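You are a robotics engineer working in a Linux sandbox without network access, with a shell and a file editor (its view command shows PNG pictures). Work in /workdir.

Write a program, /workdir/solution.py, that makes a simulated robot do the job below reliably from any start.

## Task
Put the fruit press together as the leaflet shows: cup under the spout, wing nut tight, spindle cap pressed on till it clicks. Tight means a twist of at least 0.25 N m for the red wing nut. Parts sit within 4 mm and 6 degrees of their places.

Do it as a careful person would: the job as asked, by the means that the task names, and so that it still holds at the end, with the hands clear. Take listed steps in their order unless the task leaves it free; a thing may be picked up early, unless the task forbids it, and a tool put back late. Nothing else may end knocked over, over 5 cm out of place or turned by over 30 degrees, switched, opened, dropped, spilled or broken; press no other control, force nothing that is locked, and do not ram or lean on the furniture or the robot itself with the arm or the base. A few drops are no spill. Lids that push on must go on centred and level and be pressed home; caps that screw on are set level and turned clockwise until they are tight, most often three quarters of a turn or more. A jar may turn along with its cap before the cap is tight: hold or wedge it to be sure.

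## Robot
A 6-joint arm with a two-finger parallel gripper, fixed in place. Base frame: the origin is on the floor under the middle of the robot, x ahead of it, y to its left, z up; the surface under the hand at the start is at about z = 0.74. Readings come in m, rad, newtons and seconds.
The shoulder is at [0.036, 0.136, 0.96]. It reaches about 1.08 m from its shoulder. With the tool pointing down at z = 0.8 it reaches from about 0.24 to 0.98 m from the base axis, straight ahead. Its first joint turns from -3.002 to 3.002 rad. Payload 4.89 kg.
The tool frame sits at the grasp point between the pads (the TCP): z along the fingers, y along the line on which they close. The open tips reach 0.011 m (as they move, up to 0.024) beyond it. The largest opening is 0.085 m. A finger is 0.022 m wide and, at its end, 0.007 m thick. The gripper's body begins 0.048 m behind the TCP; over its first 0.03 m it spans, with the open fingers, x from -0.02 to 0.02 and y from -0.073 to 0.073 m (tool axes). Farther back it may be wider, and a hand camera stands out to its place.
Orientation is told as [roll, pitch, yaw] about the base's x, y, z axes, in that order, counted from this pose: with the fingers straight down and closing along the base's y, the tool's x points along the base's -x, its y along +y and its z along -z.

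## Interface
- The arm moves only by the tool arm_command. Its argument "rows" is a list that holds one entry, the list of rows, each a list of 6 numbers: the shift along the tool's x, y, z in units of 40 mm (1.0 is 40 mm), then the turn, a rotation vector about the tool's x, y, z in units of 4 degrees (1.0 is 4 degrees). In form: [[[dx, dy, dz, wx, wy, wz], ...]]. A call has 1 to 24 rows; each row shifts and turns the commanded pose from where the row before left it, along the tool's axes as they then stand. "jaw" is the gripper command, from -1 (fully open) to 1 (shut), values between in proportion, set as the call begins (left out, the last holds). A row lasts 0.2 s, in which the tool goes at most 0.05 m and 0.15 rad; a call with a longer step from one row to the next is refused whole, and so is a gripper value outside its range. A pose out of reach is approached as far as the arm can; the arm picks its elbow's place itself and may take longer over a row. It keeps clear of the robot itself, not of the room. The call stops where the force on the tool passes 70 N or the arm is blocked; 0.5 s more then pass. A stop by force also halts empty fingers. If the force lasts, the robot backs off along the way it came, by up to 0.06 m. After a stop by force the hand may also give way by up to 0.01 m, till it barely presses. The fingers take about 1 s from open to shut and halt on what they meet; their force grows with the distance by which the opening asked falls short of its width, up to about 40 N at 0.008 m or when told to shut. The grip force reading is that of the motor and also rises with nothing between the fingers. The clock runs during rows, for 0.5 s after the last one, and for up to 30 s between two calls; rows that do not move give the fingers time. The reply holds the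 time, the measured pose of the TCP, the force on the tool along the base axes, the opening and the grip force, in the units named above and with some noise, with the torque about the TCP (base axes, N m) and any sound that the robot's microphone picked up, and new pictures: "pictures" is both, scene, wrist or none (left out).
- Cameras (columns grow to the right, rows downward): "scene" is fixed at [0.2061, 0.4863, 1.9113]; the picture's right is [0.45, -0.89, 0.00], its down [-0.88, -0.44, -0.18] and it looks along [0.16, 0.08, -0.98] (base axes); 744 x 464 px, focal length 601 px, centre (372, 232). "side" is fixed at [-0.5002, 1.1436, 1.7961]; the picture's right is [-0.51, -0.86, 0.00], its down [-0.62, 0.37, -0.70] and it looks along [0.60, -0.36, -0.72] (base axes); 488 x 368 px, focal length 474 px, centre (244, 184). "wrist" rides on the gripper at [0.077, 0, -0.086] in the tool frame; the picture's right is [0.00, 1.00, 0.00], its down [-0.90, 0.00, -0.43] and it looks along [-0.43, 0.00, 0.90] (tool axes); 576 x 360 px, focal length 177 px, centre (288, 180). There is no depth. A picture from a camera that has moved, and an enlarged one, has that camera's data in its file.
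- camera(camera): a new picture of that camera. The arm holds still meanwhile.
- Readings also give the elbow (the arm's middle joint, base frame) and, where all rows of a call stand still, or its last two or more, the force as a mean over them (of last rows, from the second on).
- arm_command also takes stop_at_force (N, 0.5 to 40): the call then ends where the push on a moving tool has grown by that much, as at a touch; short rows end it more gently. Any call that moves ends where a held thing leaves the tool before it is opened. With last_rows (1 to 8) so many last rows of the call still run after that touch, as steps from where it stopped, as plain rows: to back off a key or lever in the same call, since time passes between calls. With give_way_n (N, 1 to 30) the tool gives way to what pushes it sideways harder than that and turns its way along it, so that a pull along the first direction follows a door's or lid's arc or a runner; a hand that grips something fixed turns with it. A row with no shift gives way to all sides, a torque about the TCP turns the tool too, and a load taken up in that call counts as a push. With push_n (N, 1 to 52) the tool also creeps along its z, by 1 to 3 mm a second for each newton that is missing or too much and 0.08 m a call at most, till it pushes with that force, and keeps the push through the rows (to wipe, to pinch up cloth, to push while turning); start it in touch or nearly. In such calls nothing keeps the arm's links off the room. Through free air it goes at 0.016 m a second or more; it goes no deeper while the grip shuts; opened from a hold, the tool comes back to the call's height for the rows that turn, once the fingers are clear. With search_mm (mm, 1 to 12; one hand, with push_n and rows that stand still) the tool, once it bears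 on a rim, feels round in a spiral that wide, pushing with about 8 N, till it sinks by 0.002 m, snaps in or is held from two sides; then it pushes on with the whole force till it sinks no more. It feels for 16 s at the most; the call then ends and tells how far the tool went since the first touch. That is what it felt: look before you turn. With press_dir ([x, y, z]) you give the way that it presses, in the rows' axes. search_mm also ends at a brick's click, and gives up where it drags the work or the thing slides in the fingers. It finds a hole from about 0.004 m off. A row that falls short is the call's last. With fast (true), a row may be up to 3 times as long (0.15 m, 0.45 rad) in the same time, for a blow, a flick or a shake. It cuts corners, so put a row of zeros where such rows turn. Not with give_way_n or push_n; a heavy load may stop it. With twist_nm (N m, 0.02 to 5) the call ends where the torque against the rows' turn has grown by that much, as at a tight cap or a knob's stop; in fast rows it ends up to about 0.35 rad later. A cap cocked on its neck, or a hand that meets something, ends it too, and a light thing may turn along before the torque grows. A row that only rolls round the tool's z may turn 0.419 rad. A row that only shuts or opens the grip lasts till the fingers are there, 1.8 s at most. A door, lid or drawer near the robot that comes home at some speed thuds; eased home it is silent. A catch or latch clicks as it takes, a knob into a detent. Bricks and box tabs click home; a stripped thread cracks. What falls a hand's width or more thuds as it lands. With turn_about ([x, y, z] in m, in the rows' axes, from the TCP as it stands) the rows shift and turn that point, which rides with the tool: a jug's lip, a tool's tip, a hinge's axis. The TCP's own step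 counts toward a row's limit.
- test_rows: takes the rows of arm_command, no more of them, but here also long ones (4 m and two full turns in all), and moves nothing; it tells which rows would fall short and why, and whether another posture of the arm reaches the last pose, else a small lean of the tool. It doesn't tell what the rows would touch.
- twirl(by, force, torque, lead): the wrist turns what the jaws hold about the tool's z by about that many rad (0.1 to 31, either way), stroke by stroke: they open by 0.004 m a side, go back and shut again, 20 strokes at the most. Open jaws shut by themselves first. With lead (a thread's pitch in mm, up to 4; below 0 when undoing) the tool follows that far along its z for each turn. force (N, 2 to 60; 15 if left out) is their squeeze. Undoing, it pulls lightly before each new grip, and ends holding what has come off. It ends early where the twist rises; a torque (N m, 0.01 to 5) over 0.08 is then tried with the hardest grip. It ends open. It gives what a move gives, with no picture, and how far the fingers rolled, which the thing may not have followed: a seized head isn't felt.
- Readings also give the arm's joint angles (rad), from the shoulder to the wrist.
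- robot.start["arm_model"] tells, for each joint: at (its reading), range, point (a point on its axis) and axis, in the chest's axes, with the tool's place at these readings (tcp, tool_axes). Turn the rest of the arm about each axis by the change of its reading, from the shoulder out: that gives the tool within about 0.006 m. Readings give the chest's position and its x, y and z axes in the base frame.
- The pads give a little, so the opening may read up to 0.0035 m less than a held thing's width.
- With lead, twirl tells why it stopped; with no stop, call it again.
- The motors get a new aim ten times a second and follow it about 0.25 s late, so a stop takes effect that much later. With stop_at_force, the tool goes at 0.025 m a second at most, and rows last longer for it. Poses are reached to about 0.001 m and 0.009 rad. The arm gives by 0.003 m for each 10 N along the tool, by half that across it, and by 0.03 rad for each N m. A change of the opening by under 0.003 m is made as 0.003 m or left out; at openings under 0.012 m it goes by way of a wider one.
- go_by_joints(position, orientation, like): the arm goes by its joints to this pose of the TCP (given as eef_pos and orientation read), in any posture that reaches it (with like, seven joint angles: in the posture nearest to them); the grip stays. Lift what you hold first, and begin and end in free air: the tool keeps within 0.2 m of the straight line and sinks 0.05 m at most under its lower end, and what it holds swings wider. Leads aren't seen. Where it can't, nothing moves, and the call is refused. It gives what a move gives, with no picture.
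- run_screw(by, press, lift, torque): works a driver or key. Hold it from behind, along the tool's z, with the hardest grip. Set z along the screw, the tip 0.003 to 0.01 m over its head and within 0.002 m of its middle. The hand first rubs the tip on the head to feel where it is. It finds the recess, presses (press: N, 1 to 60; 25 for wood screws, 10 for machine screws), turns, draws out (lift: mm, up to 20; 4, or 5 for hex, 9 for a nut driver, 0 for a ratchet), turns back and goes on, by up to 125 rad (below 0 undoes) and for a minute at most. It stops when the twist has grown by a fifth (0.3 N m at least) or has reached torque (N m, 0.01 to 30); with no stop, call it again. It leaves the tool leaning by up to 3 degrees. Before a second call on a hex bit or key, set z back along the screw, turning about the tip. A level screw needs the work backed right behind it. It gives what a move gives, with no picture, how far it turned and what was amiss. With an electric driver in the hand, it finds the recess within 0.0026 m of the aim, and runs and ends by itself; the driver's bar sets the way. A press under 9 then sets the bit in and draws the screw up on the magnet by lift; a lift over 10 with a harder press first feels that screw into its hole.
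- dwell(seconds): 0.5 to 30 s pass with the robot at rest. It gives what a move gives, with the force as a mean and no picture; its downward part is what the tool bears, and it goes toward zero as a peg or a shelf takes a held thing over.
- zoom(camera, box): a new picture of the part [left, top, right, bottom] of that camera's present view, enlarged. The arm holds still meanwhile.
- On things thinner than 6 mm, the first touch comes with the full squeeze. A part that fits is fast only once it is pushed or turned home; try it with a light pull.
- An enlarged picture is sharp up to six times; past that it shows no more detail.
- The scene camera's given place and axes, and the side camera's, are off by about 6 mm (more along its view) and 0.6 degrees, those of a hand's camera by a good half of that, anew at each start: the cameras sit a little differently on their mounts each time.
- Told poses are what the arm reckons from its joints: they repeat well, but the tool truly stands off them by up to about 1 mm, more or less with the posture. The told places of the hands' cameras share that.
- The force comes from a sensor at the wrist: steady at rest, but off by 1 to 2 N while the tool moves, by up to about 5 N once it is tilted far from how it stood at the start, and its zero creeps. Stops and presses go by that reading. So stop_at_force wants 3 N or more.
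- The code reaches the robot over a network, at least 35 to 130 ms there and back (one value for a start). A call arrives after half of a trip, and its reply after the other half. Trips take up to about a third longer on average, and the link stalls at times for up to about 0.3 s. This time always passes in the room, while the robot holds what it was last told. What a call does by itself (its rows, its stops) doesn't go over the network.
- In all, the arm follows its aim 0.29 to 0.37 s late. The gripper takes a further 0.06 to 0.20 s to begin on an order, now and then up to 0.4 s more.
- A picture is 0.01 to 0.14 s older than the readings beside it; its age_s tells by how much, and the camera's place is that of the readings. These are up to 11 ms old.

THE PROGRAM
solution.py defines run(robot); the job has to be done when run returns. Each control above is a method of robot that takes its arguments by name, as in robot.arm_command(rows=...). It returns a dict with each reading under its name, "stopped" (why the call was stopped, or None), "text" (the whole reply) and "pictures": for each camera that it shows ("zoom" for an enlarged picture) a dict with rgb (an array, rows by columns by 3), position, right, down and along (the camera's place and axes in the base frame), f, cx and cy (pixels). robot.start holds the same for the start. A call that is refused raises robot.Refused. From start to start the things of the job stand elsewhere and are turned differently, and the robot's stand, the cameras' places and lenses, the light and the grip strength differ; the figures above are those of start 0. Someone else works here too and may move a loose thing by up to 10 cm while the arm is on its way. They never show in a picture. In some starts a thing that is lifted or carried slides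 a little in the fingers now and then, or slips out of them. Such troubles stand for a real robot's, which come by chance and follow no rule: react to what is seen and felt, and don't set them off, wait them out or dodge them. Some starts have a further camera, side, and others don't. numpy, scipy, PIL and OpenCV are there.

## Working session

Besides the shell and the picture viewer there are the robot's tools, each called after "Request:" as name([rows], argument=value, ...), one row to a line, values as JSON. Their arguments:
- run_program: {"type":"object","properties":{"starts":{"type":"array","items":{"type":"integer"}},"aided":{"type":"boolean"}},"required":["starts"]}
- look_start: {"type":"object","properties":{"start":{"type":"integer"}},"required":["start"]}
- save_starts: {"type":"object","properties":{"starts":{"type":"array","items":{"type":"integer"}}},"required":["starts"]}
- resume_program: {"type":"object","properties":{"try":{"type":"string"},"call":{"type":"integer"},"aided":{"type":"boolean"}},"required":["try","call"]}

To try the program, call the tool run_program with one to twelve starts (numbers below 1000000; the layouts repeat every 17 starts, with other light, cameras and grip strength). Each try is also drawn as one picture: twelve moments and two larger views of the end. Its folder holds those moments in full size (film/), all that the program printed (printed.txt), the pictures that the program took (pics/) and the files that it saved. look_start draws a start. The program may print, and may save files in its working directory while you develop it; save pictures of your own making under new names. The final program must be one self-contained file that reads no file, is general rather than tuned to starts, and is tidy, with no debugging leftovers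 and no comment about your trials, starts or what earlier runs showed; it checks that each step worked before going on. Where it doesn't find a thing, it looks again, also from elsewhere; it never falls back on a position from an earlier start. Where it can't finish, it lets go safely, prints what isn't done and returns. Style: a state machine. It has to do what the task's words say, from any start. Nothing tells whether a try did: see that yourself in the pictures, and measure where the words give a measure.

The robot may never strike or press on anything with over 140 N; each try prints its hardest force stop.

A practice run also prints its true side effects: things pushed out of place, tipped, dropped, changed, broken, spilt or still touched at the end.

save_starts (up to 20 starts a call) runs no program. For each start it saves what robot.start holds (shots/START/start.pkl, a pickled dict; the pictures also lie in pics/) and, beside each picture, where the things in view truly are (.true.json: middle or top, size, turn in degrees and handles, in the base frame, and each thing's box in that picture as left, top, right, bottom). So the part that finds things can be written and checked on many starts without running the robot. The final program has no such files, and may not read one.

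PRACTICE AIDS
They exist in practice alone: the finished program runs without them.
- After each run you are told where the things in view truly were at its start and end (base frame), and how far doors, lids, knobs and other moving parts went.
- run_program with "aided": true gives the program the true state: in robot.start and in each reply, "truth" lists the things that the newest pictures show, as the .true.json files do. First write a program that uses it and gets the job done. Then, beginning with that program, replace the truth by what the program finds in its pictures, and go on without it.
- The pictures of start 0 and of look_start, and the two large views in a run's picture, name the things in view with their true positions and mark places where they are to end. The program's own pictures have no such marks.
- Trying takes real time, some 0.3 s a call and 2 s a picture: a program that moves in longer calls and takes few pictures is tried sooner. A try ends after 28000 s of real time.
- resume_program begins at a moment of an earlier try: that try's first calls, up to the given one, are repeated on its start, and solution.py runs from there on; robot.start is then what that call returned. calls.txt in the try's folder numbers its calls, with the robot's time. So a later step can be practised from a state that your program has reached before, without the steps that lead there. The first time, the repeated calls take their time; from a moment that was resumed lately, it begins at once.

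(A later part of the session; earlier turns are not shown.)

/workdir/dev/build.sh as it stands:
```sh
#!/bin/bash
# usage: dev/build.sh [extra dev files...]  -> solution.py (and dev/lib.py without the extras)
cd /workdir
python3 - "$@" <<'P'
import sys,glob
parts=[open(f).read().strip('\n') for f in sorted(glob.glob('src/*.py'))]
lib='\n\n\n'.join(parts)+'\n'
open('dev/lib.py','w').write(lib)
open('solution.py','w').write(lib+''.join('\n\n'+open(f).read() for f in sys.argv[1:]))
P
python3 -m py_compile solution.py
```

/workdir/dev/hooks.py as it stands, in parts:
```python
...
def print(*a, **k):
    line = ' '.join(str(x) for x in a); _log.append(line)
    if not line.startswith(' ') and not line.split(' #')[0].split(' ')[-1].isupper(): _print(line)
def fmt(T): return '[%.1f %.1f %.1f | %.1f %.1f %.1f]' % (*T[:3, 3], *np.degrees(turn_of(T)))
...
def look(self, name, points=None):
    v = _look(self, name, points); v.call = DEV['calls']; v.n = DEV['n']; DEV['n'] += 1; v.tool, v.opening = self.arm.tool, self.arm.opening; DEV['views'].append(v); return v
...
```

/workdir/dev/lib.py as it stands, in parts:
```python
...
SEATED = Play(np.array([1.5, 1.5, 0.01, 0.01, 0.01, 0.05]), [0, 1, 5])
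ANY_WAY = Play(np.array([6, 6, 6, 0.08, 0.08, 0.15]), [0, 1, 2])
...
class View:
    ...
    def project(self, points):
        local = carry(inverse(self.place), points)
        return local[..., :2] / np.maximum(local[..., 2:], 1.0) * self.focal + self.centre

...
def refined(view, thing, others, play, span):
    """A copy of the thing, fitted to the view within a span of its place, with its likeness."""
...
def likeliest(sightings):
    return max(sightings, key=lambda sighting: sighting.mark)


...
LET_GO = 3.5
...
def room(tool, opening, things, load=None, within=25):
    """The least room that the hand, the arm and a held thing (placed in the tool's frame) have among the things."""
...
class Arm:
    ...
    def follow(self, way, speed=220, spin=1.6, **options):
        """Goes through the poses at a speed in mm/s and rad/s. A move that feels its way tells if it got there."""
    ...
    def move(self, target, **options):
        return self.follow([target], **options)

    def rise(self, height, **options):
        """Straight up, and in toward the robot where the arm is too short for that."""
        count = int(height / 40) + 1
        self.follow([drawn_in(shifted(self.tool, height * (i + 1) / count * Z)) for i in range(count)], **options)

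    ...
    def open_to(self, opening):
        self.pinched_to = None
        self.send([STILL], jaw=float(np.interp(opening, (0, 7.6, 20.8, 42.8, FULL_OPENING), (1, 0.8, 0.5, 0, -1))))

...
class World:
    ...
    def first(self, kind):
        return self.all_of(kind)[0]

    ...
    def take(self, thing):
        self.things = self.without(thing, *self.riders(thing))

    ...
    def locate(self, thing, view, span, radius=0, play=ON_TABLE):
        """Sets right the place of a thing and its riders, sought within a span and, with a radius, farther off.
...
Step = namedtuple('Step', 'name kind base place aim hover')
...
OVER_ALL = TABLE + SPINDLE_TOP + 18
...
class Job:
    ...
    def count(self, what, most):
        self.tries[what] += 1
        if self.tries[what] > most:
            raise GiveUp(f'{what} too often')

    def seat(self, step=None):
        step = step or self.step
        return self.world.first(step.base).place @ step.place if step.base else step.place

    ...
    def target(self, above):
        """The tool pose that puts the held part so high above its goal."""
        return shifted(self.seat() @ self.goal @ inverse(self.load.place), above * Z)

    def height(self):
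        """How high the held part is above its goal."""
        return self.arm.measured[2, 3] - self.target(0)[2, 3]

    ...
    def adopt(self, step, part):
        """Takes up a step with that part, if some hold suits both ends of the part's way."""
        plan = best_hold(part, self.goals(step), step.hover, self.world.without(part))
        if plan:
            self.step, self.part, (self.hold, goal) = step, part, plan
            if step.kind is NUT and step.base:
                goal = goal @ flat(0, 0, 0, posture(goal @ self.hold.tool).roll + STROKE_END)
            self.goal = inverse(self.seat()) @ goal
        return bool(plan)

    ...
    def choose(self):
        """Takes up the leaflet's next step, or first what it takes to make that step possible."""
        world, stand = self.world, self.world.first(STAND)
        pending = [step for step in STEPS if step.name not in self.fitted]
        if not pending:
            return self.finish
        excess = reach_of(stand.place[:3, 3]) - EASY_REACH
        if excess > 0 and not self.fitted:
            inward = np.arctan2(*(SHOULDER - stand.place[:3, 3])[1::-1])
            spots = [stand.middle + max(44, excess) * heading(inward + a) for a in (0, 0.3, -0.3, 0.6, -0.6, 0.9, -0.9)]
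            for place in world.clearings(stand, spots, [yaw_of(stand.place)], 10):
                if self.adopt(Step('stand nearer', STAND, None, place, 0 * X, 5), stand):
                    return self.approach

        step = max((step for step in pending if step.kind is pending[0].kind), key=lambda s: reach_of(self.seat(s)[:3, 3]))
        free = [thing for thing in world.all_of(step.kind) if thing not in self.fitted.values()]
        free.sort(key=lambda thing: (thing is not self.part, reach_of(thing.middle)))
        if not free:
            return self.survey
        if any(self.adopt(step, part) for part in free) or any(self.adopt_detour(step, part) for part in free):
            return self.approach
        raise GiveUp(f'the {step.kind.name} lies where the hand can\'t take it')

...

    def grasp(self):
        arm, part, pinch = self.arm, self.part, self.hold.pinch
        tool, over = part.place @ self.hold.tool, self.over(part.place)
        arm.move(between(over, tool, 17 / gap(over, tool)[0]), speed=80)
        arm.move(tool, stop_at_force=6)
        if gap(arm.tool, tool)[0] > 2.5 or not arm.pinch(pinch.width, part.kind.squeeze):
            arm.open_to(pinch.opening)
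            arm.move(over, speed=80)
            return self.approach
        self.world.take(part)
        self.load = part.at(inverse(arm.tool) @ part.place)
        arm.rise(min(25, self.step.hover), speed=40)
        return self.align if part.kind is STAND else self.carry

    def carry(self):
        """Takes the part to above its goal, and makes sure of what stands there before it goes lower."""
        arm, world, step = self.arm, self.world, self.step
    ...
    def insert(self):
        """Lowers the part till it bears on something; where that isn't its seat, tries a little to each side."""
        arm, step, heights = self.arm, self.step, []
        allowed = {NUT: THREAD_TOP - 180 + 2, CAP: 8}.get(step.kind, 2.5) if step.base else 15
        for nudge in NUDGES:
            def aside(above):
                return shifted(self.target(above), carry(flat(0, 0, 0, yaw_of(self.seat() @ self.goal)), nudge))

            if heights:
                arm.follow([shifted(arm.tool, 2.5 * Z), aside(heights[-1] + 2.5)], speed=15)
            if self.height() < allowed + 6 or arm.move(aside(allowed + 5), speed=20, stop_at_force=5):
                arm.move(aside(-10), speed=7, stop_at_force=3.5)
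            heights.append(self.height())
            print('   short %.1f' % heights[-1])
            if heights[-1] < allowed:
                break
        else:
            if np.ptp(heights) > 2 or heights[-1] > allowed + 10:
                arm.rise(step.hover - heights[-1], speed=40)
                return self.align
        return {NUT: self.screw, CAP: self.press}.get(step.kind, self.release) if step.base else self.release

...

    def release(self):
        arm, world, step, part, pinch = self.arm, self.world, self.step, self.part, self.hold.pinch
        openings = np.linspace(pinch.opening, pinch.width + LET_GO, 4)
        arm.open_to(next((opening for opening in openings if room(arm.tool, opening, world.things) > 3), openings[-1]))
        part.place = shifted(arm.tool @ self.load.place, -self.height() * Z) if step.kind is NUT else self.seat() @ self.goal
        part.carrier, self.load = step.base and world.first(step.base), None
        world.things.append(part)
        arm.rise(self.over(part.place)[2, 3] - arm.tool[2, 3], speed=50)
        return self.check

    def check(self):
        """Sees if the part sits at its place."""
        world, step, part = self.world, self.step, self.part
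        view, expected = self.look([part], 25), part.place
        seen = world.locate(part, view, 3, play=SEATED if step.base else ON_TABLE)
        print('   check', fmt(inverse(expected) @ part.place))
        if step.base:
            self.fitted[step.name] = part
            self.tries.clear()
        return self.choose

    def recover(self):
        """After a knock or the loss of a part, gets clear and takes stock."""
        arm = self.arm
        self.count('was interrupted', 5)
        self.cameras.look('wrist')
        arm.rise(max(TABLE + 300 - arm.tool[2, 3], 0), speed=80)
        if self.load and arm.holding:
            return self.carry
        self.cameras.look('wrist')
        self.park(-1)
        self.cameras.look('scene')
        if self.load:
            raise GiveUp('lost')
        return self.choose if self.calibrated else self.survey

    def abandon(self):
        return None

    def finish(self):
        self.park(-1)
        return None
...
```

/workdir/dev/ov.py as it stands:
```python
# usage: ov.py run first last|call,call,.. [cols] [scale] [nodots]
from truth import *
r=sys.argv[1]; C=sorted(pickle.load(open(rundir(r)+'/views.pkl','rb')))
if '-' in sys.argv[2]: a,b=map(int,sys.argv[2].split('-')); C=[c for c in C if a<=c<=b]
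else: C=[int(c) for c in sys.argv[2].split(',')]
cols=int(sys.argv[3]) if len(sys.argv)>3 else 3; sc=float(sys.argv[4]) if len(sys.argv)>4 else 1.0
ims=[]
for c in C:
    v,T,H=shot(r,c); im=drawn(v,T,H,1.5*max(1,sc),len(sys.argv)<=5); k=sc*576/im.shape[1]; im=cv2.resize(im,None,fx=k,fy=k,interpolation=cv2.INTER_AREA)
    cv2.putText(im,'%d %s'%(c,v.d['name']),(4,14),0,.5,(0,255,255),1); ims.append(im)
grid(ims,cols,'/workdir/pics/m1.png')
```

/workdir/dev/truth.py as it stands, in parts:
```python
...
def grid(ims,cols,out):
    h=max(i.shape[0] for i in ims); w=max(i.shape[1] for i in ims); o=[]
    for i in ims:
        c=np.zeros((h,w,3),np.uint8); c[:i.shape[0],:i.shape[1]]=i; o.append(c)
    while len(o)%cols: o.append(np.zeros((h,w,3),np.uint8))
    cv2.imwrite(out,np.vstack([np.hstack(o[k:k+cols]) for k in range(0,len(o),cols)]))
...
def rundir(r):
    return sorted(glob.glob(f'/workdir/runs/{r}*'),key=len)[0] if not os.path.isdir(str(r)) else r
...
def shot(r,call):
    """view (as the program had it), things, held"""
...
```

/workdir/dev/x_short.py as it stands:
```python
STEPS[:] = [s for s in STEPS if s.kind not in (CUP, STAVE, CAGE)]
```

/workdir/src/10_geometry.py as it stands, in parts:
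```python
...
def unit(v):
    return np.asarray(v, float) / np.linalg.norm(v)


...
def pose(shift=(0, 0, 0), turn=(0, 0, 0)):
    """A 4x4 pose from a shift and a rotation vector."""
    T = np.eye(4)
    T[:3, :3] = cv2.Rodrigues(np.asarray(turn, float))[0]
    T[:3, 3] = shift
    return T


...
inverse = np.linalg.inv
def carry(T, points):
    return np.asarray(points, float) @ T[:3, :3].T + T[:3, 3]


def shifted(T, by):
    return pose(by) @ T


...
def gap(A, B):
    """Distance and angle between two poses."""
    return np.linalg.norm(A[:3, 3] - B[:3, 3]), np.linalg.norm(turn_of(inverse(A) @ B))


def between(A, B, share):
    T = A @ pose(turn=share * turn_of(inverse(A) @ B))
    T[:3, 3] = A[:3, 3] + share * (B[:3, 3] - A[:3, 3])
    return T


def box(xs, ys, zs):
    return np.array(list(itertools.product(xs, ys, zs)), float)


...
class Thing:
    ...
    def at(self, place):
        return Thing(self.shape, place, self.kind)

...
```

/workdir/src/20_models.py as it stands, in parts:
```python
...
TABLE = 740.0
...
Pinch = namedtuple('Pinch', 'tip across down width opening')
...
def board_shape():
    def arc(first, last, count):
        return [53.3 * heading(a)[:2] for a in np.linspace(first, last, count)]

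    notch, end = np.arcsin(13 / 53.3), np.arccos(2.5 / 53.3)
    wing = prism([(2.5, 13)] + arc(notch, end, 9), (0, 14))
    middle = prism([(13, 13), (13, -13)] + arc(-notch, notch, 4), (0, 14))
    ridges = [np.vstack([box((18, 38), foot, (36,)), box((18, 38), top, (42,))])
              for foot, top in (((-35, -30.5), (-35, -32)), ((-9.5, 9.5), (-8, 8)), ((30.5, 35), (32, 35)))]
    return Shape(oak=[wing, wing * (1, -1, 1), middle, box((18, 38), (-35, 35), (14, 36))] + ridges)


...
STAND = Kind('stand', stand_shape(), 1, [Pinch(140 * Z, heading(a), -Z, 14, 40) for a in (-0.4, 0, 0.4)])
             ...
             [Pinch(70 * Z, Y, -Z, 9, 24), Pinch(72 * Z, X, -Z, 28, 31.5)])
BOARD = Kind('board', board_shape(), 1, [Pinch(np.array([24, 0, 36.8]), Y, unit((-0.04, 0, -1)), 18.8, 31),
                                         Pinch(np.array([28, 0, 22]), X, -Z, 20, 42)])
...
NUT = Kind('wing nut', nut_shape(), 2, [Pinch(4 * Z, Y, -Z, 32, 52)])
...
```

```bash
cd /workdir; cat > dev/lg.sh <<'E'
#!/bin/bash
# lg.sh run 'start regex' [n]
awk "/$2/{f=1} f" /workdir/runs/$1/log.txt | sed -E 's/ cpu[0-9.]+//; s/ d[a-z ]+\[-?[01]\.[0-9] -?[01]\.[0-9] [^]]*\]//g; s/stop_at_force/saf/; s/ M \[[^]]*\]//' | cut -c1-${4:-210} | head -${3:-30}
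E
chmod +x dev/lg.sh; dev/lg.sh 012_start4 'board . CHOOSE' 42; echo; dev/lg.sh 012_start14 'CALIB' 50;  echo; dev/lg.sh 012_start12 'pan CHECK' 20
```

```text
board 1 CHOOSE #36-36 pitch 0 tip [24.   0.  36.8] roll 2.8/2.0
   #37 t106.3 jaw=0.27 z153.3 F [-0.1, 1.1, -0.5] w30.8/0N 
board 1 APPROACH #36-39 board:0.76,0.76,0.40,0.23 wing nut:0.79 block:0.61 dboard[-2.2 -1.9 0.0 | -0.0 -0.0 -0.6] dblock[-5.2 0.0 -0.0 | -0.0 -0.0 -0.4] Tstand(0.4 -0.2 -0.3 -0 t0) Tboard(0.6 0.8 -0.0 -1 t0)
board 1 AIM #39-41 board:0.74 Tstand(0.4 -0.2 -0.3 -0 t0) Tboard(0.0 0.8 -0.0 -1 t0)
   #43 t115.8 saf=6.00 z61.1 F [0.4, 0.2, -0.3] w30.8/0N 
   #44 t117.7 jaw=0.73 z61.1 F [0.6, 0.3, 0.1] w18.8/21N 
board 1 GRASP #41-45
board 1 CARRY #45-48 stand:0.54 Tstand(1.3 0.5 -0.3 -0 t0) Tboard(0.7 1.5 0.6 -0 t1)
board 1 ALIGN #48-50 board:0.79 pan:0.63 slide[-0.4 -0.0 -0.3 | 0.2 0.3 0.7] Tstand(1.3 0.5 -0.3 -0 t0) Tboard(0.5 1.1 0.9 -1 t0)
   #51 t134.3 saf=5.00 z190.9 F [0.3, 0.2, -0.5] w18.8/21N 
   #52 t137.2 saf=5.00 z151.9 F [0.3, -0.5, -1.2] w18.8/21N 
   #53 t139.4 saf=3.50 z145.1 F [0.2, 0.6, 0.1] w18.8/21N stopped in row 8: touch STOP
   short 0.5
board 1 INSERT #50-53
   #54 t140.8 jaw=0.27 z145.1 F [0.3, 0.1, -0.2] w31.2/0N 
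board 1 RELEASE #53-55
   check [0.4 0.6 -0.2 | -0.1 -0.3 0.4]
board 1 CHECK #55-56 board:0.79 Tstand(1.3 0.5 -0.3 -0 t0) Tboard(0.6 1.4 -0.2 -0 t0)
board 2 CHOOSE #56-56 pitch 0 tip [24.   0.  36.8] roll -2.0/0.0
   #57 t143.7 jaw=0.27 z175.9 F [0.7, 0.2, -0.6] w31.2/0N 
board 2 APPROACH #56-59 board:0.72,0.72,0.40,0.15 block:0.70 dboard[-3.7 4.0 -0.0 | -0.0 -0.0 -0.9] dblock[-4.5 1.8 -0.0 | 0.0 -0.0 -0.6] Tstand(1.3 0.5 -0.3 -0 t0)
board 2 AIM #59-61 board:0.79 Tstand(1.3 0.5 -0.3 -0 t0)
   #63 t153.3 saf=6.00 z61.2 F [1.0, -0.3, -0.2] w30.8/0N 
   #64 t155.5 jaw=0.73 z61.3 F [0.1, 0.0, 2.9] w18.8/21N 
board 2 GRASP #61-65
board 2 CARRY #65-67 stand:0.54 Tstand(0.8 -1.0 -0.3 -1 t0)
board 2 ALIGN #67-69 board:0.78 pan:0.39 slide[-0.7 0.1 -0.0 | 0.5 0.1 0.3] Tstand(0.8 -1.0 -0.3 -1 t0)
board 2 ALIGN #69-71 board:0.79 pan:0.40 slide[-0.2 -0.0 0.1 | 0.0 0.2 0.1] Tstand(0.8 -1.0 -0.3 -1 t0)
   #72 t170.9 saf=5.00 z192.3 F [0.6, 0.1, -0.7] w18.8/21N 
   #73 t173.8 saf=5.00 z157.5 F [0.1, 0.0, -0.1] w11.2/0N stopped in row 11: touch STOP
board 2 INSERT #71-73
board 2 RECOVER #73-79 Tstand(0.8 -1.0 -0.3 -1 t0)
Giving up: lost.
board 2 ABANDON #79-79

 CALIBRATE #5-18 stand:0.62,0.62,0.62,0.62 cam[0.8 -1.8 -0.5 | -0.1 0.1 0.3] stand[602.3 735.0 740.0 | 0.0 0.0 -133.6] Tstand(1.1 0.8 0.0 0 t0)
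stand nearer CHOOSE #18-18 pitch -15 tip [  0.   0. 140.] roll -1.3/-2.3
   #19 t74.2 jaw=0.06 z359.9 F [-0.2, -0.1, 0.1] w40.0/0N 
stand nearer APPROACH #18-21 stand:0.52,0.52,0.30,0.19 cage:0.43 wing nut:0.74 dcage[3.3 6.9 -0.0 | -0.0 -0.0 -0.9] dwing nut[-0.5 5.6 -0.0 | 0.0 0.0 0.2] Tstand(0.9 0.6 0.0 0 t0) Tstand(0.9 0.6 0.0 0 t0)
stand nearer AIM #21-23 stand:0.46 Tstand(0.7 0.8 0.0 0 t0) Tstand(0.7 0.8 0.0 0 t0)
   #25 t86.1 saf=6.00 z166.6 F [-1.0, 0.3, -0.1] w40.0/0N 
   #26 t87.8 jaw=0.84 z166.7 F [0.4, 0.8, 0.1] w15.2/33N 
stand nearer GRASP #23-27
stand nearer ALIGN #27-29 stand:0.49,0.49,0.48,0.48 slide[2.8 -0.0 0.6 | 0.1 -0.9 0.1] Tstand(1.3 -5.8 5.0 -17 t1)
   #30 t95.1 saf=3.50 z168.8 F [3.4, 6.1, -10.5] w15.2/33N stopped in row 4: touch STOP
   short 1.7
stand nearer INSERT #29-30
   #31 t97.7 jaw=0.06 z167.6 F [-0.6, -0.9, -0.3] w39.7/0N 
stand nearer RELEASE #30-32
   check [-0.0 0.0 0.0 | 0.0 0.0 0.0]
stand nearer CHECK #32-33 stand:0.12 Tstand(0.3 -7.8 0.0 -17 t0) Tstand(0.3 -7.8 0.0 -17 t0)
pan CHOOSE #33-33 pitch 0 tip [19.64 73.31  6.5 ] roll 0.4/-1.2
   #34 t102.7 jaw=0.47 z264.1 F [-1.0, -0.2, -0.7] w22.9/0N 
pan APPROACH #33-36 pan:0.59,0.58,0.53,0.45 dpan[-8.4 0.5 0.0 | -0.0 0.0 0.2] Tstand(0.3 -7.8 0.0 -17 t0) Tpan(0.2 0.1 0.0 0 t0)
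pan AIM #36-38 pan:0.48 Tstand(0.3 -7.8 0.0 -17 t0) Tpan(0.1 0.2 0.0 0 t0)
   #40 t112.3 saf=6.00 z30.5 F [-1.1, -0.8, -0.1] w22.9/0N 
   #41 t113.8 jaw=1.00 z30.4 F [-0.7, -0.5, 0.0] w3.7/35N 
pan GRASP #38-42
pan CARRY #42-45 stand:0.54,0.22,0.16,0.14 dstand[-5.9 -5.4 -0.0 | -0.0 -0.0 16.4] Tstand(0.5 0.2 -0.0 -0 t0) Tpan(1.4 0.0 2.0 -1 t1)
pan ALIGN #45-47 pan:0.71,0.70,0.70,0.70 stand:0.57 slide[1.0 -0.1 -1.3 | -0.2 0.0 -0.9] Tstand(0.4 -0.0 0.1 -0 t0) Tpan(1.1 0.8 1.1 -0 t0)
   #48 t133.0 saf=5.00 z161.1 F [-0.9, 0.3, -2.6] w3.7/35N 
   #49 t136.1 saf=5.00 z117.8 F [-2.3, 2.6, -1.6] w3.7/34N 
   #50 t138.5 saf=3.50 z110.0 F [-0.9, -0.1, -2.7] w3.7/34N stopped in row 9: touch STOP
   short 1.3
pan INSERT #47-50
   #51 t139.7 jaw=0.47 z110.0 F [-0.2, -0.6, 0.5] w22.9/0N 
pan RELEASE #50-52
   check [0.4 0.1 0.1 | -0.6 0.2 0.1]
pan CHECK #52-53 pan:0.49 Tstand(0.4 -0.0 0.1 -0 t0) Tpan(0.0 0.4 0.1 -0 t0)
board 1 CHOOSE #53-53 pitch 0 tip [24.   0.  36.8] roll 2.8/-0.1
   #54 t143.3 jaw=0.27 z153.0 F [-0.9, 0.6, -0.4] w30.7/0N 
board 1 APPROACH #53-57 board:0.64,0.64,0.36,0.12 cup:0.69 plate:0.76 wing nut:0.73 dcup[0.7 6.3 -0.0 | -0.0 0.0 -0.0] dplate[1.2 6.2 -0.0 | 0.0 0.0 0.0] dboard[6.0 2.7 0.0 | 0.0 -0.0 -0.2] Tstand(0.4 -0.0 0.1 
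board 1 AIM #57-59 board:0.50 Tstand(0.4 -0.0 0.1 -0 t0) Tboard(0.8 0.7 0.0 -0 t0)
   #61 t156.8 saf=6.00 z61.2 F [-0.7, -0.3, 0.9] w30.7/0N 
   #62 t158.9 jaw=0.73 z66.2 F [-1.3, -0.9, 1.9] w12.7/0N stopped in row 1: the held thing left the tool; the commanded pose is now the measured one STOP
   #63 t160.0 jaw=0.27 z66.1 F [-0.7, -0.3, 0.5] w31.6/0N 
board 1 GRASP #59-64
   #65 t162.2 jaw=0.27 z96.5 F [-0.3, 0.2, -0.1] w31.6/0N 
board 1 APPROACH #64-67 board:0.64,0.64,0.33,0.21 cup:0.65 plate:0.78 Tstand(0.4 -0.0 0.1 -0 t0) Tboard(0.9 0.6 0.0 0 t0)
board 1 AIM #67-69 board:0.47 Tstand(0.4 -0.0 0.1 -0 t0) Tboard(0.8 0.4 0.0 0 t0)
   #71 t169.9 saf=6.00 z61.6 F [0.3, 0.0, 0.4] w31.6/0N 
   #72 t172.0 jaw=0.73 z62.1 F [-0.5, 0.2, 1.5] w18.3/31N 
   #73 t172.9 z74.0 F [-0.4, 0.5, 0.3] w11.5/0N stopped in row 3: the held thing left the tool; the commanded pose is now the measured one STOP
board 1 GRASP #69-73
board 1 RECOVER #73-78 Tstand(0.4 -0.0 0.1 -0 t0)

pan CHECK #33-34 pan:0.62 Tstand(1.1 0.3 -0.2 0 t0) Tpan(-0.1 0.7 -0.0 0 t0)
board 1 CHOOSE #34-34 pitch 0 tip [24.   0.  36.8] roll -0.1/0.1
   #35 t102.0 jaw=0.27 z152.8 F [-0.6, 0.7, -0.4] w30.8/0N 
board 1 APPROACH #34-37 board:0.74,0.74,0.40,0.14 cup:0.90 block:0.49 dcup[-2.3 -3.3 -0.0 | 0.0 0.0 0.0] dboard[-1.9 -2.5 -0.0 | -0.0 -0.0 -0.1] dblock[-0.1 -4.5 -0.0 | -0.0 -0.0 0.2] Tstand(1.1 0.3 -0.2 0 t0)
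board 1 AIM #37-39 board:0.83 Tstand(1.1 0.3 -0.2 0 t0)
   #41 t110.9 saf=6.00 z61.9 F [-0.2, -0.1, 0.2] w30.8/0N 
   #42 t112.8 jaw=0.73 z62.2 F [0.0, -0.1, -0.1] w18.4/19N 
   #43 t113.9 z77.1 F [-0.2, 0.6, -0.3] w1.6/0N stopped in row 3: the held thing left the tool; the commanded pose is now the measured one STOP
board 1 GRASP #39-43
board 1 RECOVER #43-48 Tstand(1.1 0.3 -0.2 0 t0)
Giving up: lost.
board 1 ABANDON #48-48
```

```bash
cd /workdir/dev; python3 - <<'E'
from truth import *
ims=[]
for r,c in (('011_start4',283),('011_start4',290),('012_start12',39),('012_start4',49)):
    v,T,H=shot(r,c); b=(H or sorted([t for t in T if t.kind is BOARD],key=lambda t:np.linalg.norm(t.middle-v.eye)))[0]
    p=v.project(carry(b.place,box((18,38),(-37,37),(30,42)))); a=(p.min(0)-8).astype(int); z=(p.max(0)+8).astype(int)
    im=v.rgb[a[1]:z[1],a[0]:z[0],::-1]; im=np.clip((im/im.max())**.7*255,0,255).astype(np.uint8); k=800/im.shape[1]
    ims.append(cv2.resize(im,None,fx=k,fy=k,interpolation=cv2.INTER_CUBIC))
grid(ims,2,'/workdir/pics/m1.png')
E
ls ../runs/004_start4 ../runs/003_start7 | head -30
```

```text
../runs/003_start7:
calls.txt
film
film.png
pics
printed.txt
shots.pkl
solution.py

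../runs/004_start4:
calls.txt
film
film.png
pics
printed.txt
shots.pkl
solution.py
```

View /workdir/pics/m1.png

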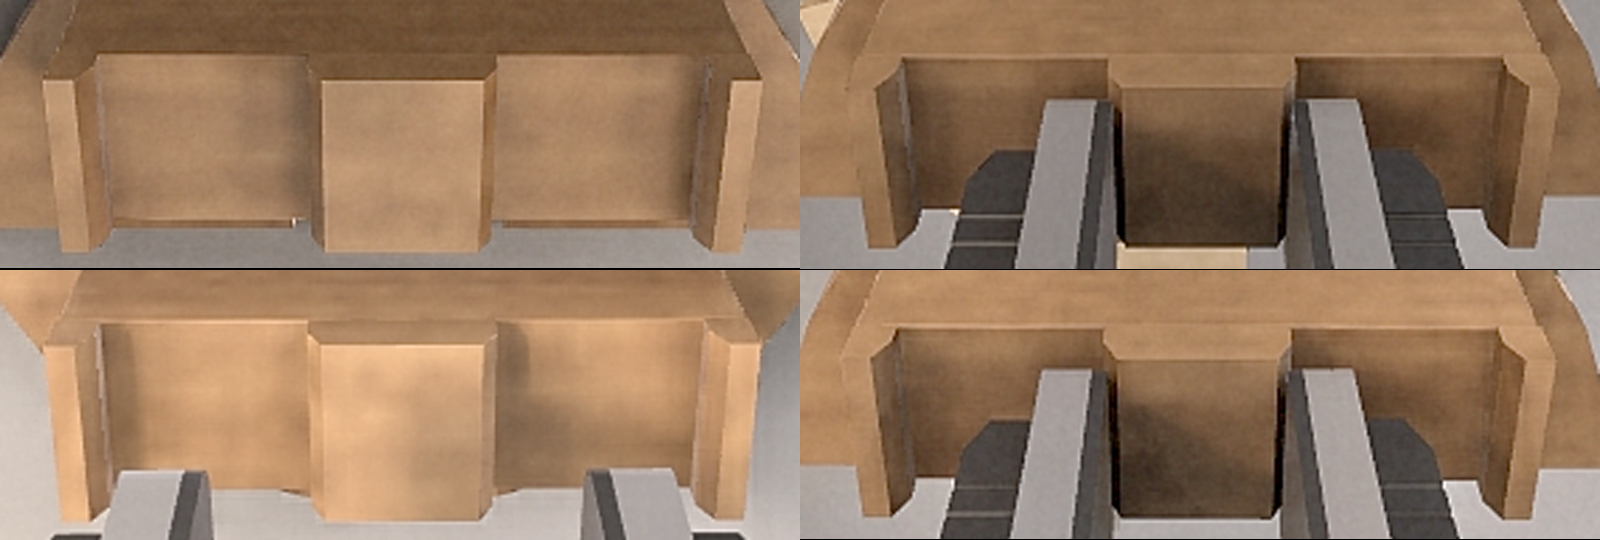

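```bash
cd /workdir/dev; python3 -c "
from truth import *
print(sorted(pickle.load(open(rundir('012_start4')+'/views.pkl','rb'))))"; python3 ov.py 012_start4 68,70,74,76 2 1.2
```

```text
[2, 3, 4, 5, 9, 11, 13, 15, 19, 21, 28, 29, 36, 39, 41, 48, 49, 56, 59, 61, 67, 68, 70, 74, 76, 79]
```

View /workdir/pics/m1.png

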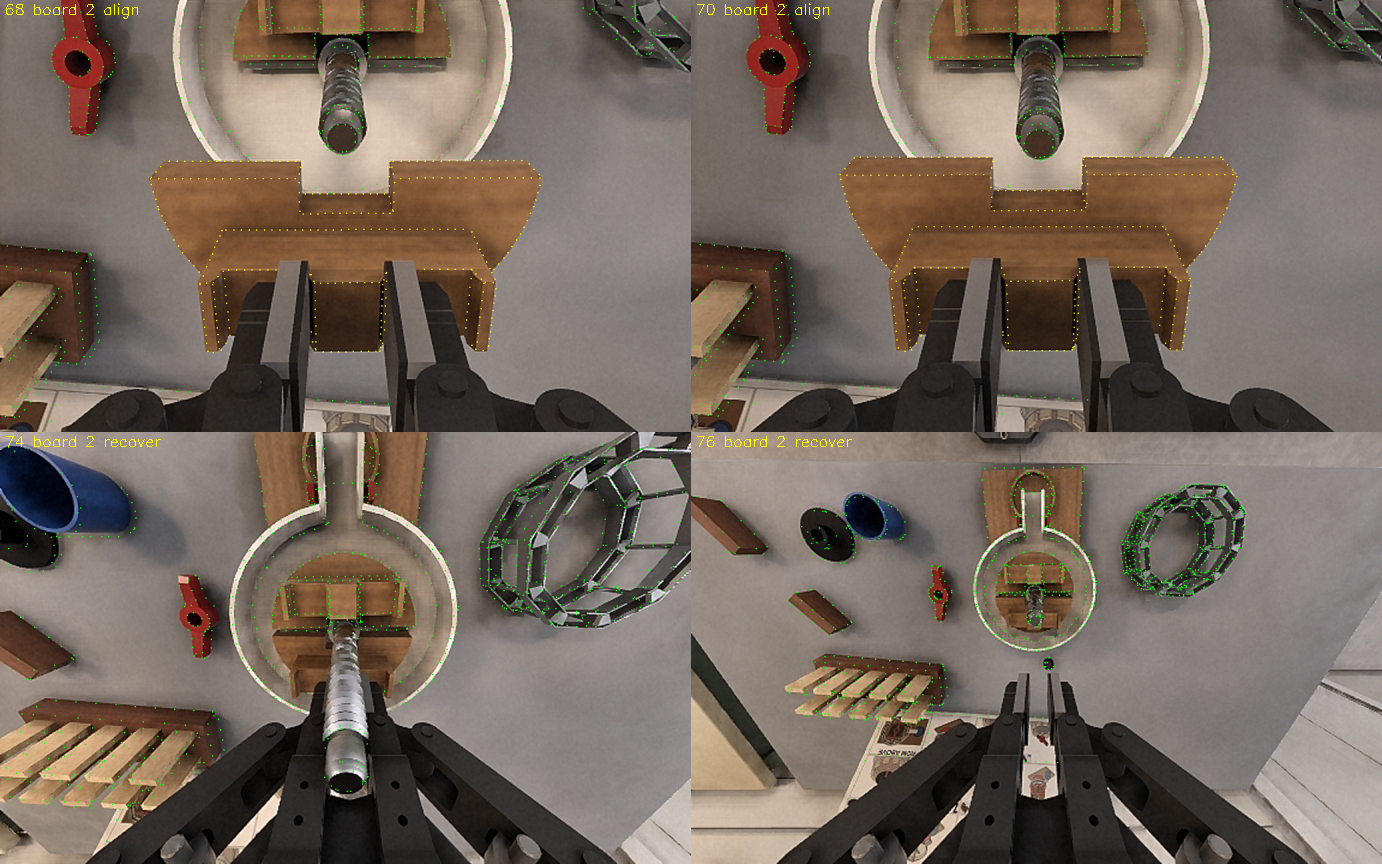

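```bash
cd /workdir; cat > dev/ed.py <<'E'
def sub(f,a,b,n=1):
    f='/workdir/'+f; s=open(f).read(); assert s.count(a)>=1,(f,a); open(f,'w').write(s.replace(a,b) if n==0 else s.replace(a,b,n))
def method(f,name,new,indent='    '):
    """replace a def (to the next def/class/comment at the same or lower indent)"""
    import re
    f='/workdir/'+f; s=open(f).read(); a=s.index('\n'+indent+'def '+name+'(')+1
    m=re.search(r'\n\n+(?=%s(def |@|# )|class |def |# |[A-Z_]+ = )'%indent if indent else r'\n\n+(?=\S)',s[a:]); b=a+m.start() if m else len(s.rstrip('\n'))
    open(f,'w').write(s[:a]+new.strip('\n')+s[b:] if new.strip() else s[:a].rstrip('\n')+s[b:])
G,M,R,V,P,A,W,J=['src/%s.py'%n for n in '10_geometry 20_models 30_robot_model 40_vision 50_planning 60_arm 65_world 70_job'.split()]
E
cd dev; python3 - <<'E'
from ed import *
sub(M,"box((18, 38), foot, (36,))","box((18, 38), foot, (36, 39))")
sub(M,"Pinch(np.array([24, 0, 36.8]), Y, unit((-0.04, 0, -1)), 18.8, 31)","Pinch(np.array([25.5, 0, 34.3]), Y, unit((-0.04, 0, -1)), 19, 31)")
sub(J,"Step('stand nearer', STAND, None, place, 0 * X, 5)","Step('stand nearer', STAND, None, place, 0 * X, 25)")
method(J,'grasp','''
    def grasp(self):
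        arm, part, pinch = self.arm, self.part, self.hold.pinch
        tool, over = part.place @ self.hold.tool, self.over(part.place)
        way = [between(tool, over, left / gap(over, tool)[0]) for left in (-gap(over, tool)[0] * 0 + 22, 6, 4.5, 3, 1.5, 0)]
        arm.move(way[0], speed=80)
        arm.follow(way[1:], stop_at_force=4)
        if gap(arm.tool, tool)[0] > 3.5 or not arm.pinch(pinch.width, part.kind.squeeze):
            arm.open_to(pinch.opening)
            arm.move(over, speed=80)
            return self.approach
        self.world.take(part)
        self.load = part.at(inverse(arm.tool) @ part.place)
        arm.rise(25, speed=40)
        return self.align if part.kind is STAND else self.carry
'''.replace('-gap(over, tool)[0] * 0 + ',''))
sub(J,'''            if self.height() < allowed + 6 or arm.move(aside(allowed + 5), speed=20, stop_at_force=5):
                arm.move(aside(-10), speed=7, stop_at_force=3.5)
''','''            arm.move(aside(-10), speed=9, stop_at_force=3.5)
''')
method(J,'release','''
    def release(self):
        arm, world, step, part, pinch = self.arm, self.world, self.step, self.part, self.hold.pinch
        openings = np.linspace(pinch.opening, pinch.width + LET_GO, 4)
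        arm.open_to(next((opening for opening in openings if room(arm.tool, opening, world.things) > 3), openings[-1]))
        part.place = shifted(arm.tool @ self.load.place, -self.height() * Z) if step.kind is NUT else self.seat() @ self.goal
        part.carrier, self.load = step.base and world.first(step.base), None
        world.things.append(part)
        arm.rise(max(self.over(part.place)[2, 3] - arm.tool[2, 3], 0), speed=50)
        return self.check
''')
method(J,'check','''
    def check(self):
        """Sees if the part sits at its place."""
        world, step, part = self.world, self.step, self.part
        if not step.base:
            return self.choose if world.locate(part, self.look([part], 60), 8, 40) else self.retrieve
        expected = self.seat() @ self.goal @ pose(-self.goal[:3, :3].T @ step.aim) if step.kind is not NUT else part.place
        seen = world.locate(part, self.look([part], 25), 3, play=SEATED)
        distance, angle = gap(expected, part.place)
        print('   check', fmt(inverse(expected) @ part.place))
        if not seen or distance > 3.5 or angle > 0.09:
            return self.retrieve
        self.fitted[step.name] = part
        self.tries.clear()
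        return self.choose

    def retrieve(self):
        """Finds a part that isn't where it was let go: caught above that place, or else anywhere on the table."""
        world, part = self.world, self.part
        self.count('lost the part', 5)
        self.arm.move(self.over(part.place, OVER_ALL))
        view = self.look([part], 90)
        world.take(part)
        mark, seen = likeliest([refined(view, part.at(shifted(part.place, up * Z)), world.things, ANY_WAY, 6)
                                for up in np.arange(0, self.step.hover, 5)])
        if mark < 0.5:
            return self.survey
        part.place = seen.place
        world.things.append(part)
        return self.choose
''')
method(J,'recover','''
    def recover(self):
        """After a knock or the loss of a part, gets clear and takes stock."""
        arm = self.arm
        self.count('was interrupted', 8)
        if self.load and not arm.holding:
            if np.linalg.norm((arm.tool - self.target(0))[:2, 3]) < 8:
                return self.release
            self.cameras.look('wrist')
            self.load = None
        arm.rise(max(TABLE + 300 - arm.tool[2, 3], 0), speed=80)
        self.cameras.look('wrist')
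        return self.carry if self.load else self.choose if self.calibrated else self.survey
''')
sub(J,"self.goal = inverse(self.seat()) @ goal","self.goal = inverse(self.seat()) @ goal")
sub(J,"expected = self.seat() @ self.goal @ pose(-self.goal[:3, :3].T @ step.aim) if step.kind is not NUT else part.place","expected = shifted(part.place, -self.seat()[:3, :3] @ step.aim)")
E
cd ..; dev/build.sh dev/hooks.py dev/x_short.py
```

```text
(no output)
```

Request:
run_program(starts=[4,14,12], aided=true)

```text
start 4: the program ran to its end; ended at 450 s after 230 calls; force stops 0; side effects: none; picture: runs/013_start4/film.png
truly, at the start (base frame, m): press stand middle [0.364, 0.528, 0.845], turned -43.0 degrees; blue juice cup middle [0.489, 0.326, 0.766], turned -140.0 degrees; white juice pan middle [0.257, 0.902, 0.751], turned 133.0 degrees; hoop cage middle [0.197, 0.665, 0.773], turned 26.0 degrees; stave middle [0.673, 0.527, 0.792], turned -51.0 degrees; stave middle [0.702, 0.492, 0.792], turned -51.0 degrees; stave middle [0.73, 0.457, 0.792], turned -51.0 degrees; stave middle [0.758, 0.422, 0.792], turned -51.0 degrees; stave middle [0.787, 0.387, 0.792], turned -51.0 degrees; stave middle [0.71, 0.557, 0.792], turned -51.0 degrees; stave middle [0.739, 0.522, 0.792], turned -51.0 degrees; stave middle [0.767, 0.487, 0.792], turned -51.0 degrees; stave middle [0.796, 0.453, 0.792], turned -51.0 degrees; stave middle [0.824, 0.418, 0.792], turned -51.0 degrees; half-round pressing board middle [0.598, 0.397, 0.761], turned -46.0 degrees; pressing block middle [0.692, 0.325, 0.759], turned -10.0 degrees
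truly, at the end (base frame, m): press stand middle [0.364, 0.528, 0.845], turned -43.0 degrees; blue juice cup middle [0.489, 0.326, 0.766], turned -140.0 degrees; white juice pan middle [0.381, 0.545, 0.831], turned -43.0 degrees; hoop cage middle [0.197, 0.665, 0.773], turned 26.0 degrees; stave middle [0.673, 0.527, 0.792], turned -51.0 degrees; stave middle [0.702, 0.492, 0.792], turned -51.0 degrees; stave middle [0.73, 0.457, 0.792], turned -51.0 degrees; stave middle [0.758, 0.422, 0.792], turned -51.0 degrees; stave middle [0.787, 0.387, 0.792], turned -51.0 degrees; stave middle [0.71, 0.557, 0.792], turned -51.0 degrees; stave middle [0.739, 0.522, 0.792], turned -51.0 degrees; stave middle [0.767, 0.487, 0.792], turned -51.0 degrees; stave middle [0.796, 0.453, 0.792], turned -51.0 degrees; stave middle [0.824, 0.418, 0.792], turned -51.0 degrees; half-round pressing board middle [0.375, 0.536, 0.845], turned 138.0 degrees; pressing block middle [0.407, 0.541, 0.879], turned -42.0 degrees
Giving up: went for the part too often.
fitted 6

start 14: the program ran to its end; ended at 163 s after 59 calls; force stops 0; side effects: none; picture: runs/013_start14/film.png
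truly, at the start (base frame, m): press stand middle [0.549, 0.648, 0.845], turned -44.0 degrees; blue juice cup middle [0.539, 0.448, 0.766], turned 43.0 degrees; white juice pan middle [0.158, 0.907, 0.751], turned -29.0 degrees; hoop cage middle [0.416, 0.857, 0.773], turned -106.0 degrees; stave middle [0.644, 0.559, 0.792], turned -45.0 degrees; stave middle [0.676, 0.528, 0.792], turned -45.0 degrees; stave middle [0.708, 0.496, 0.792], turned -45.0 degrees; stave middle [0.74, 0.464, 0.792], turned -45.0 degrees; stave middle [0.771, 0.432, 0.792], turned -45.0 degrees; stave middle [0.678, 0.593, 0.792], turned -45.0 degrees; stave middle [0.71, 0.561, 0.792], turned -45.0 degrees; stave middle [0.742, 0.53, 0.792], turned -45.0 degrees; stave middle [0.774, 0.498, 0.792], turned -45.0 degrees; stave middle [0.805, 0.466, 0.792], turned -45.0 degrees; half-round pressing board middle [0.609, 0.497, 0.761], turned -40.0 degrees; pressing block middle [0.95, 0.495, 0.759], turned 41.0 degrees
truly, at the end (base frame, m): press stand middle [0.549, 0.648, 0.845], turned -44.0 degrees; blue juice cup middle [0.539, 0.448, 0.766], turned 43.0 degrees; white juice pan middle [0.565, 0.666, 0.831], turned -43.0 degrees; hoop cage middle [0.416, 0.857, 0.773], turned -106.0 degrees; stave middle [0.644, 0.559, 0.792], turned -45.0 degrees; stave middle [0.676, 0.528, 0.792], turned -45.0 degrees; stave middle [0.708, 0.496, 0.792], turned -45.0 degrees; stave middle [0.74, 0.464, 0.792], turned -45.0 degrees; stave middle [0.771, 0.432, 0.792], turned -45.0 degrees; stave middle [0.678, 0.593, 0.792], turned -45.0 degrees; stave middle [0.71, 0.561, 0.792], turned -45.0 degrees; stave middle [0.742, 0.53, 0.792], turned -45.0 degrees; stave middle [0.774, 0.498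, 0.792], turned -45.0 degrees; stave middle [0.805, 0.466, 0.792], turned -45.0 degrees; half-round pressing board middle [0.558, 0.659, 0.845], turned 137.0 degrees; pressing block middle [0.95, 0.495, 0.759], turned 41.0 degrees
Giving up: the board lies where the hand can't take it.
fitted 2

start 12: the program ran to its end; ended at 534 s after 268 calls; force stops 0; side effects: press spacer1 is still touched; picture: runs/013_start12/film.png
truly, at the start (base frame, m): press stand middle [0.481, 0.623, 0.845], turned 79.0 degrees; blue juice cup middle [0.417, 0.396, 0.766], turned -78.0 degrees; white juice pan middle [0.247, 0.935, 0.751], turned 54.0 degrees; hoop cage middle [0.13, 0.769, 0.773], turned -42.0 degrees; stave middle [0.649, 0.491, 0.792], turned -44.0 degrees; stave middle [0.681, 0.459, 0.792], turned -44.0 degrees; stave middle [0.714, 0.428, 0.792], turned -44.0 degrees; stave middle [0.746, 0.397, 0.792], turned -44.0 degrees; stave middle [0.779, 0.366, 0.792], turned -44.0 degrees; stave middle [0.682, 0.525, 0.792], turned -44.0 degrees; stave middle [0.714, 0.494, 0.792], turned -44.0 degrees; stave middle [0.747, 0.463, 0.792], turned -44.0 degrees; stave middle [0.779, 0.432, 0.792], turned -44.0 degrees; stave middle [0.812, 0.401, 0.792], turned -44.0 degrees; half-round pressing board middle [0.882, 0.489, 0.761], turned 148.0 degrees; pressing block middle [0.681, 0.235, 0.759], turned -71.0 degrees
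truly, at the end (base frame, m): press stand middle [0.479, 0.62, 0.845], turned 77.0 degrees; blue juice cup middle [0.417, 0.396, 0.766], turned -78.0 degrees; white juice pan middle [0.455, 0.624, 0.831], turned 78.0 degrees; hoop cage middle [0.13, 0.769, 0.773], turned -42.0 degrees; stave middle [0.649, 0.491, 0.792], turned -44.0 degrees; stave middle [0.681, 0.459, 0.792], turned -44.0 degrees; stave middle [0.714, 0.428, 0.792], turned -44.0 degrees; stave middle [0.746, 0.397, 0.792], turned -44.0 degrees; stave middle [0.779, 0.366, 0.792], turned -44.0 degrees; stave middle [0.682, 0.525, 0.792], turned -44.0 degrees; stave middle [0.714, 0.494, 0.792], turned -44.0 degrees; stave middle [0.747, 0.463, 0.792], turned -44.0 degrees; stave middle [0.779, 0.432, 0.792], turned -44.0 degrees; stave middle [0.812, 0.401, 0.792], turned -44.0 degrees; half-round pressing board middle [0.408, 0.635, 0.845], turned 79.0 degrees; pressing block middle [0.439, 0.643, 0.986], turned 79.0 degrees
Giving up: lined the part up too often.
fitted 3
```

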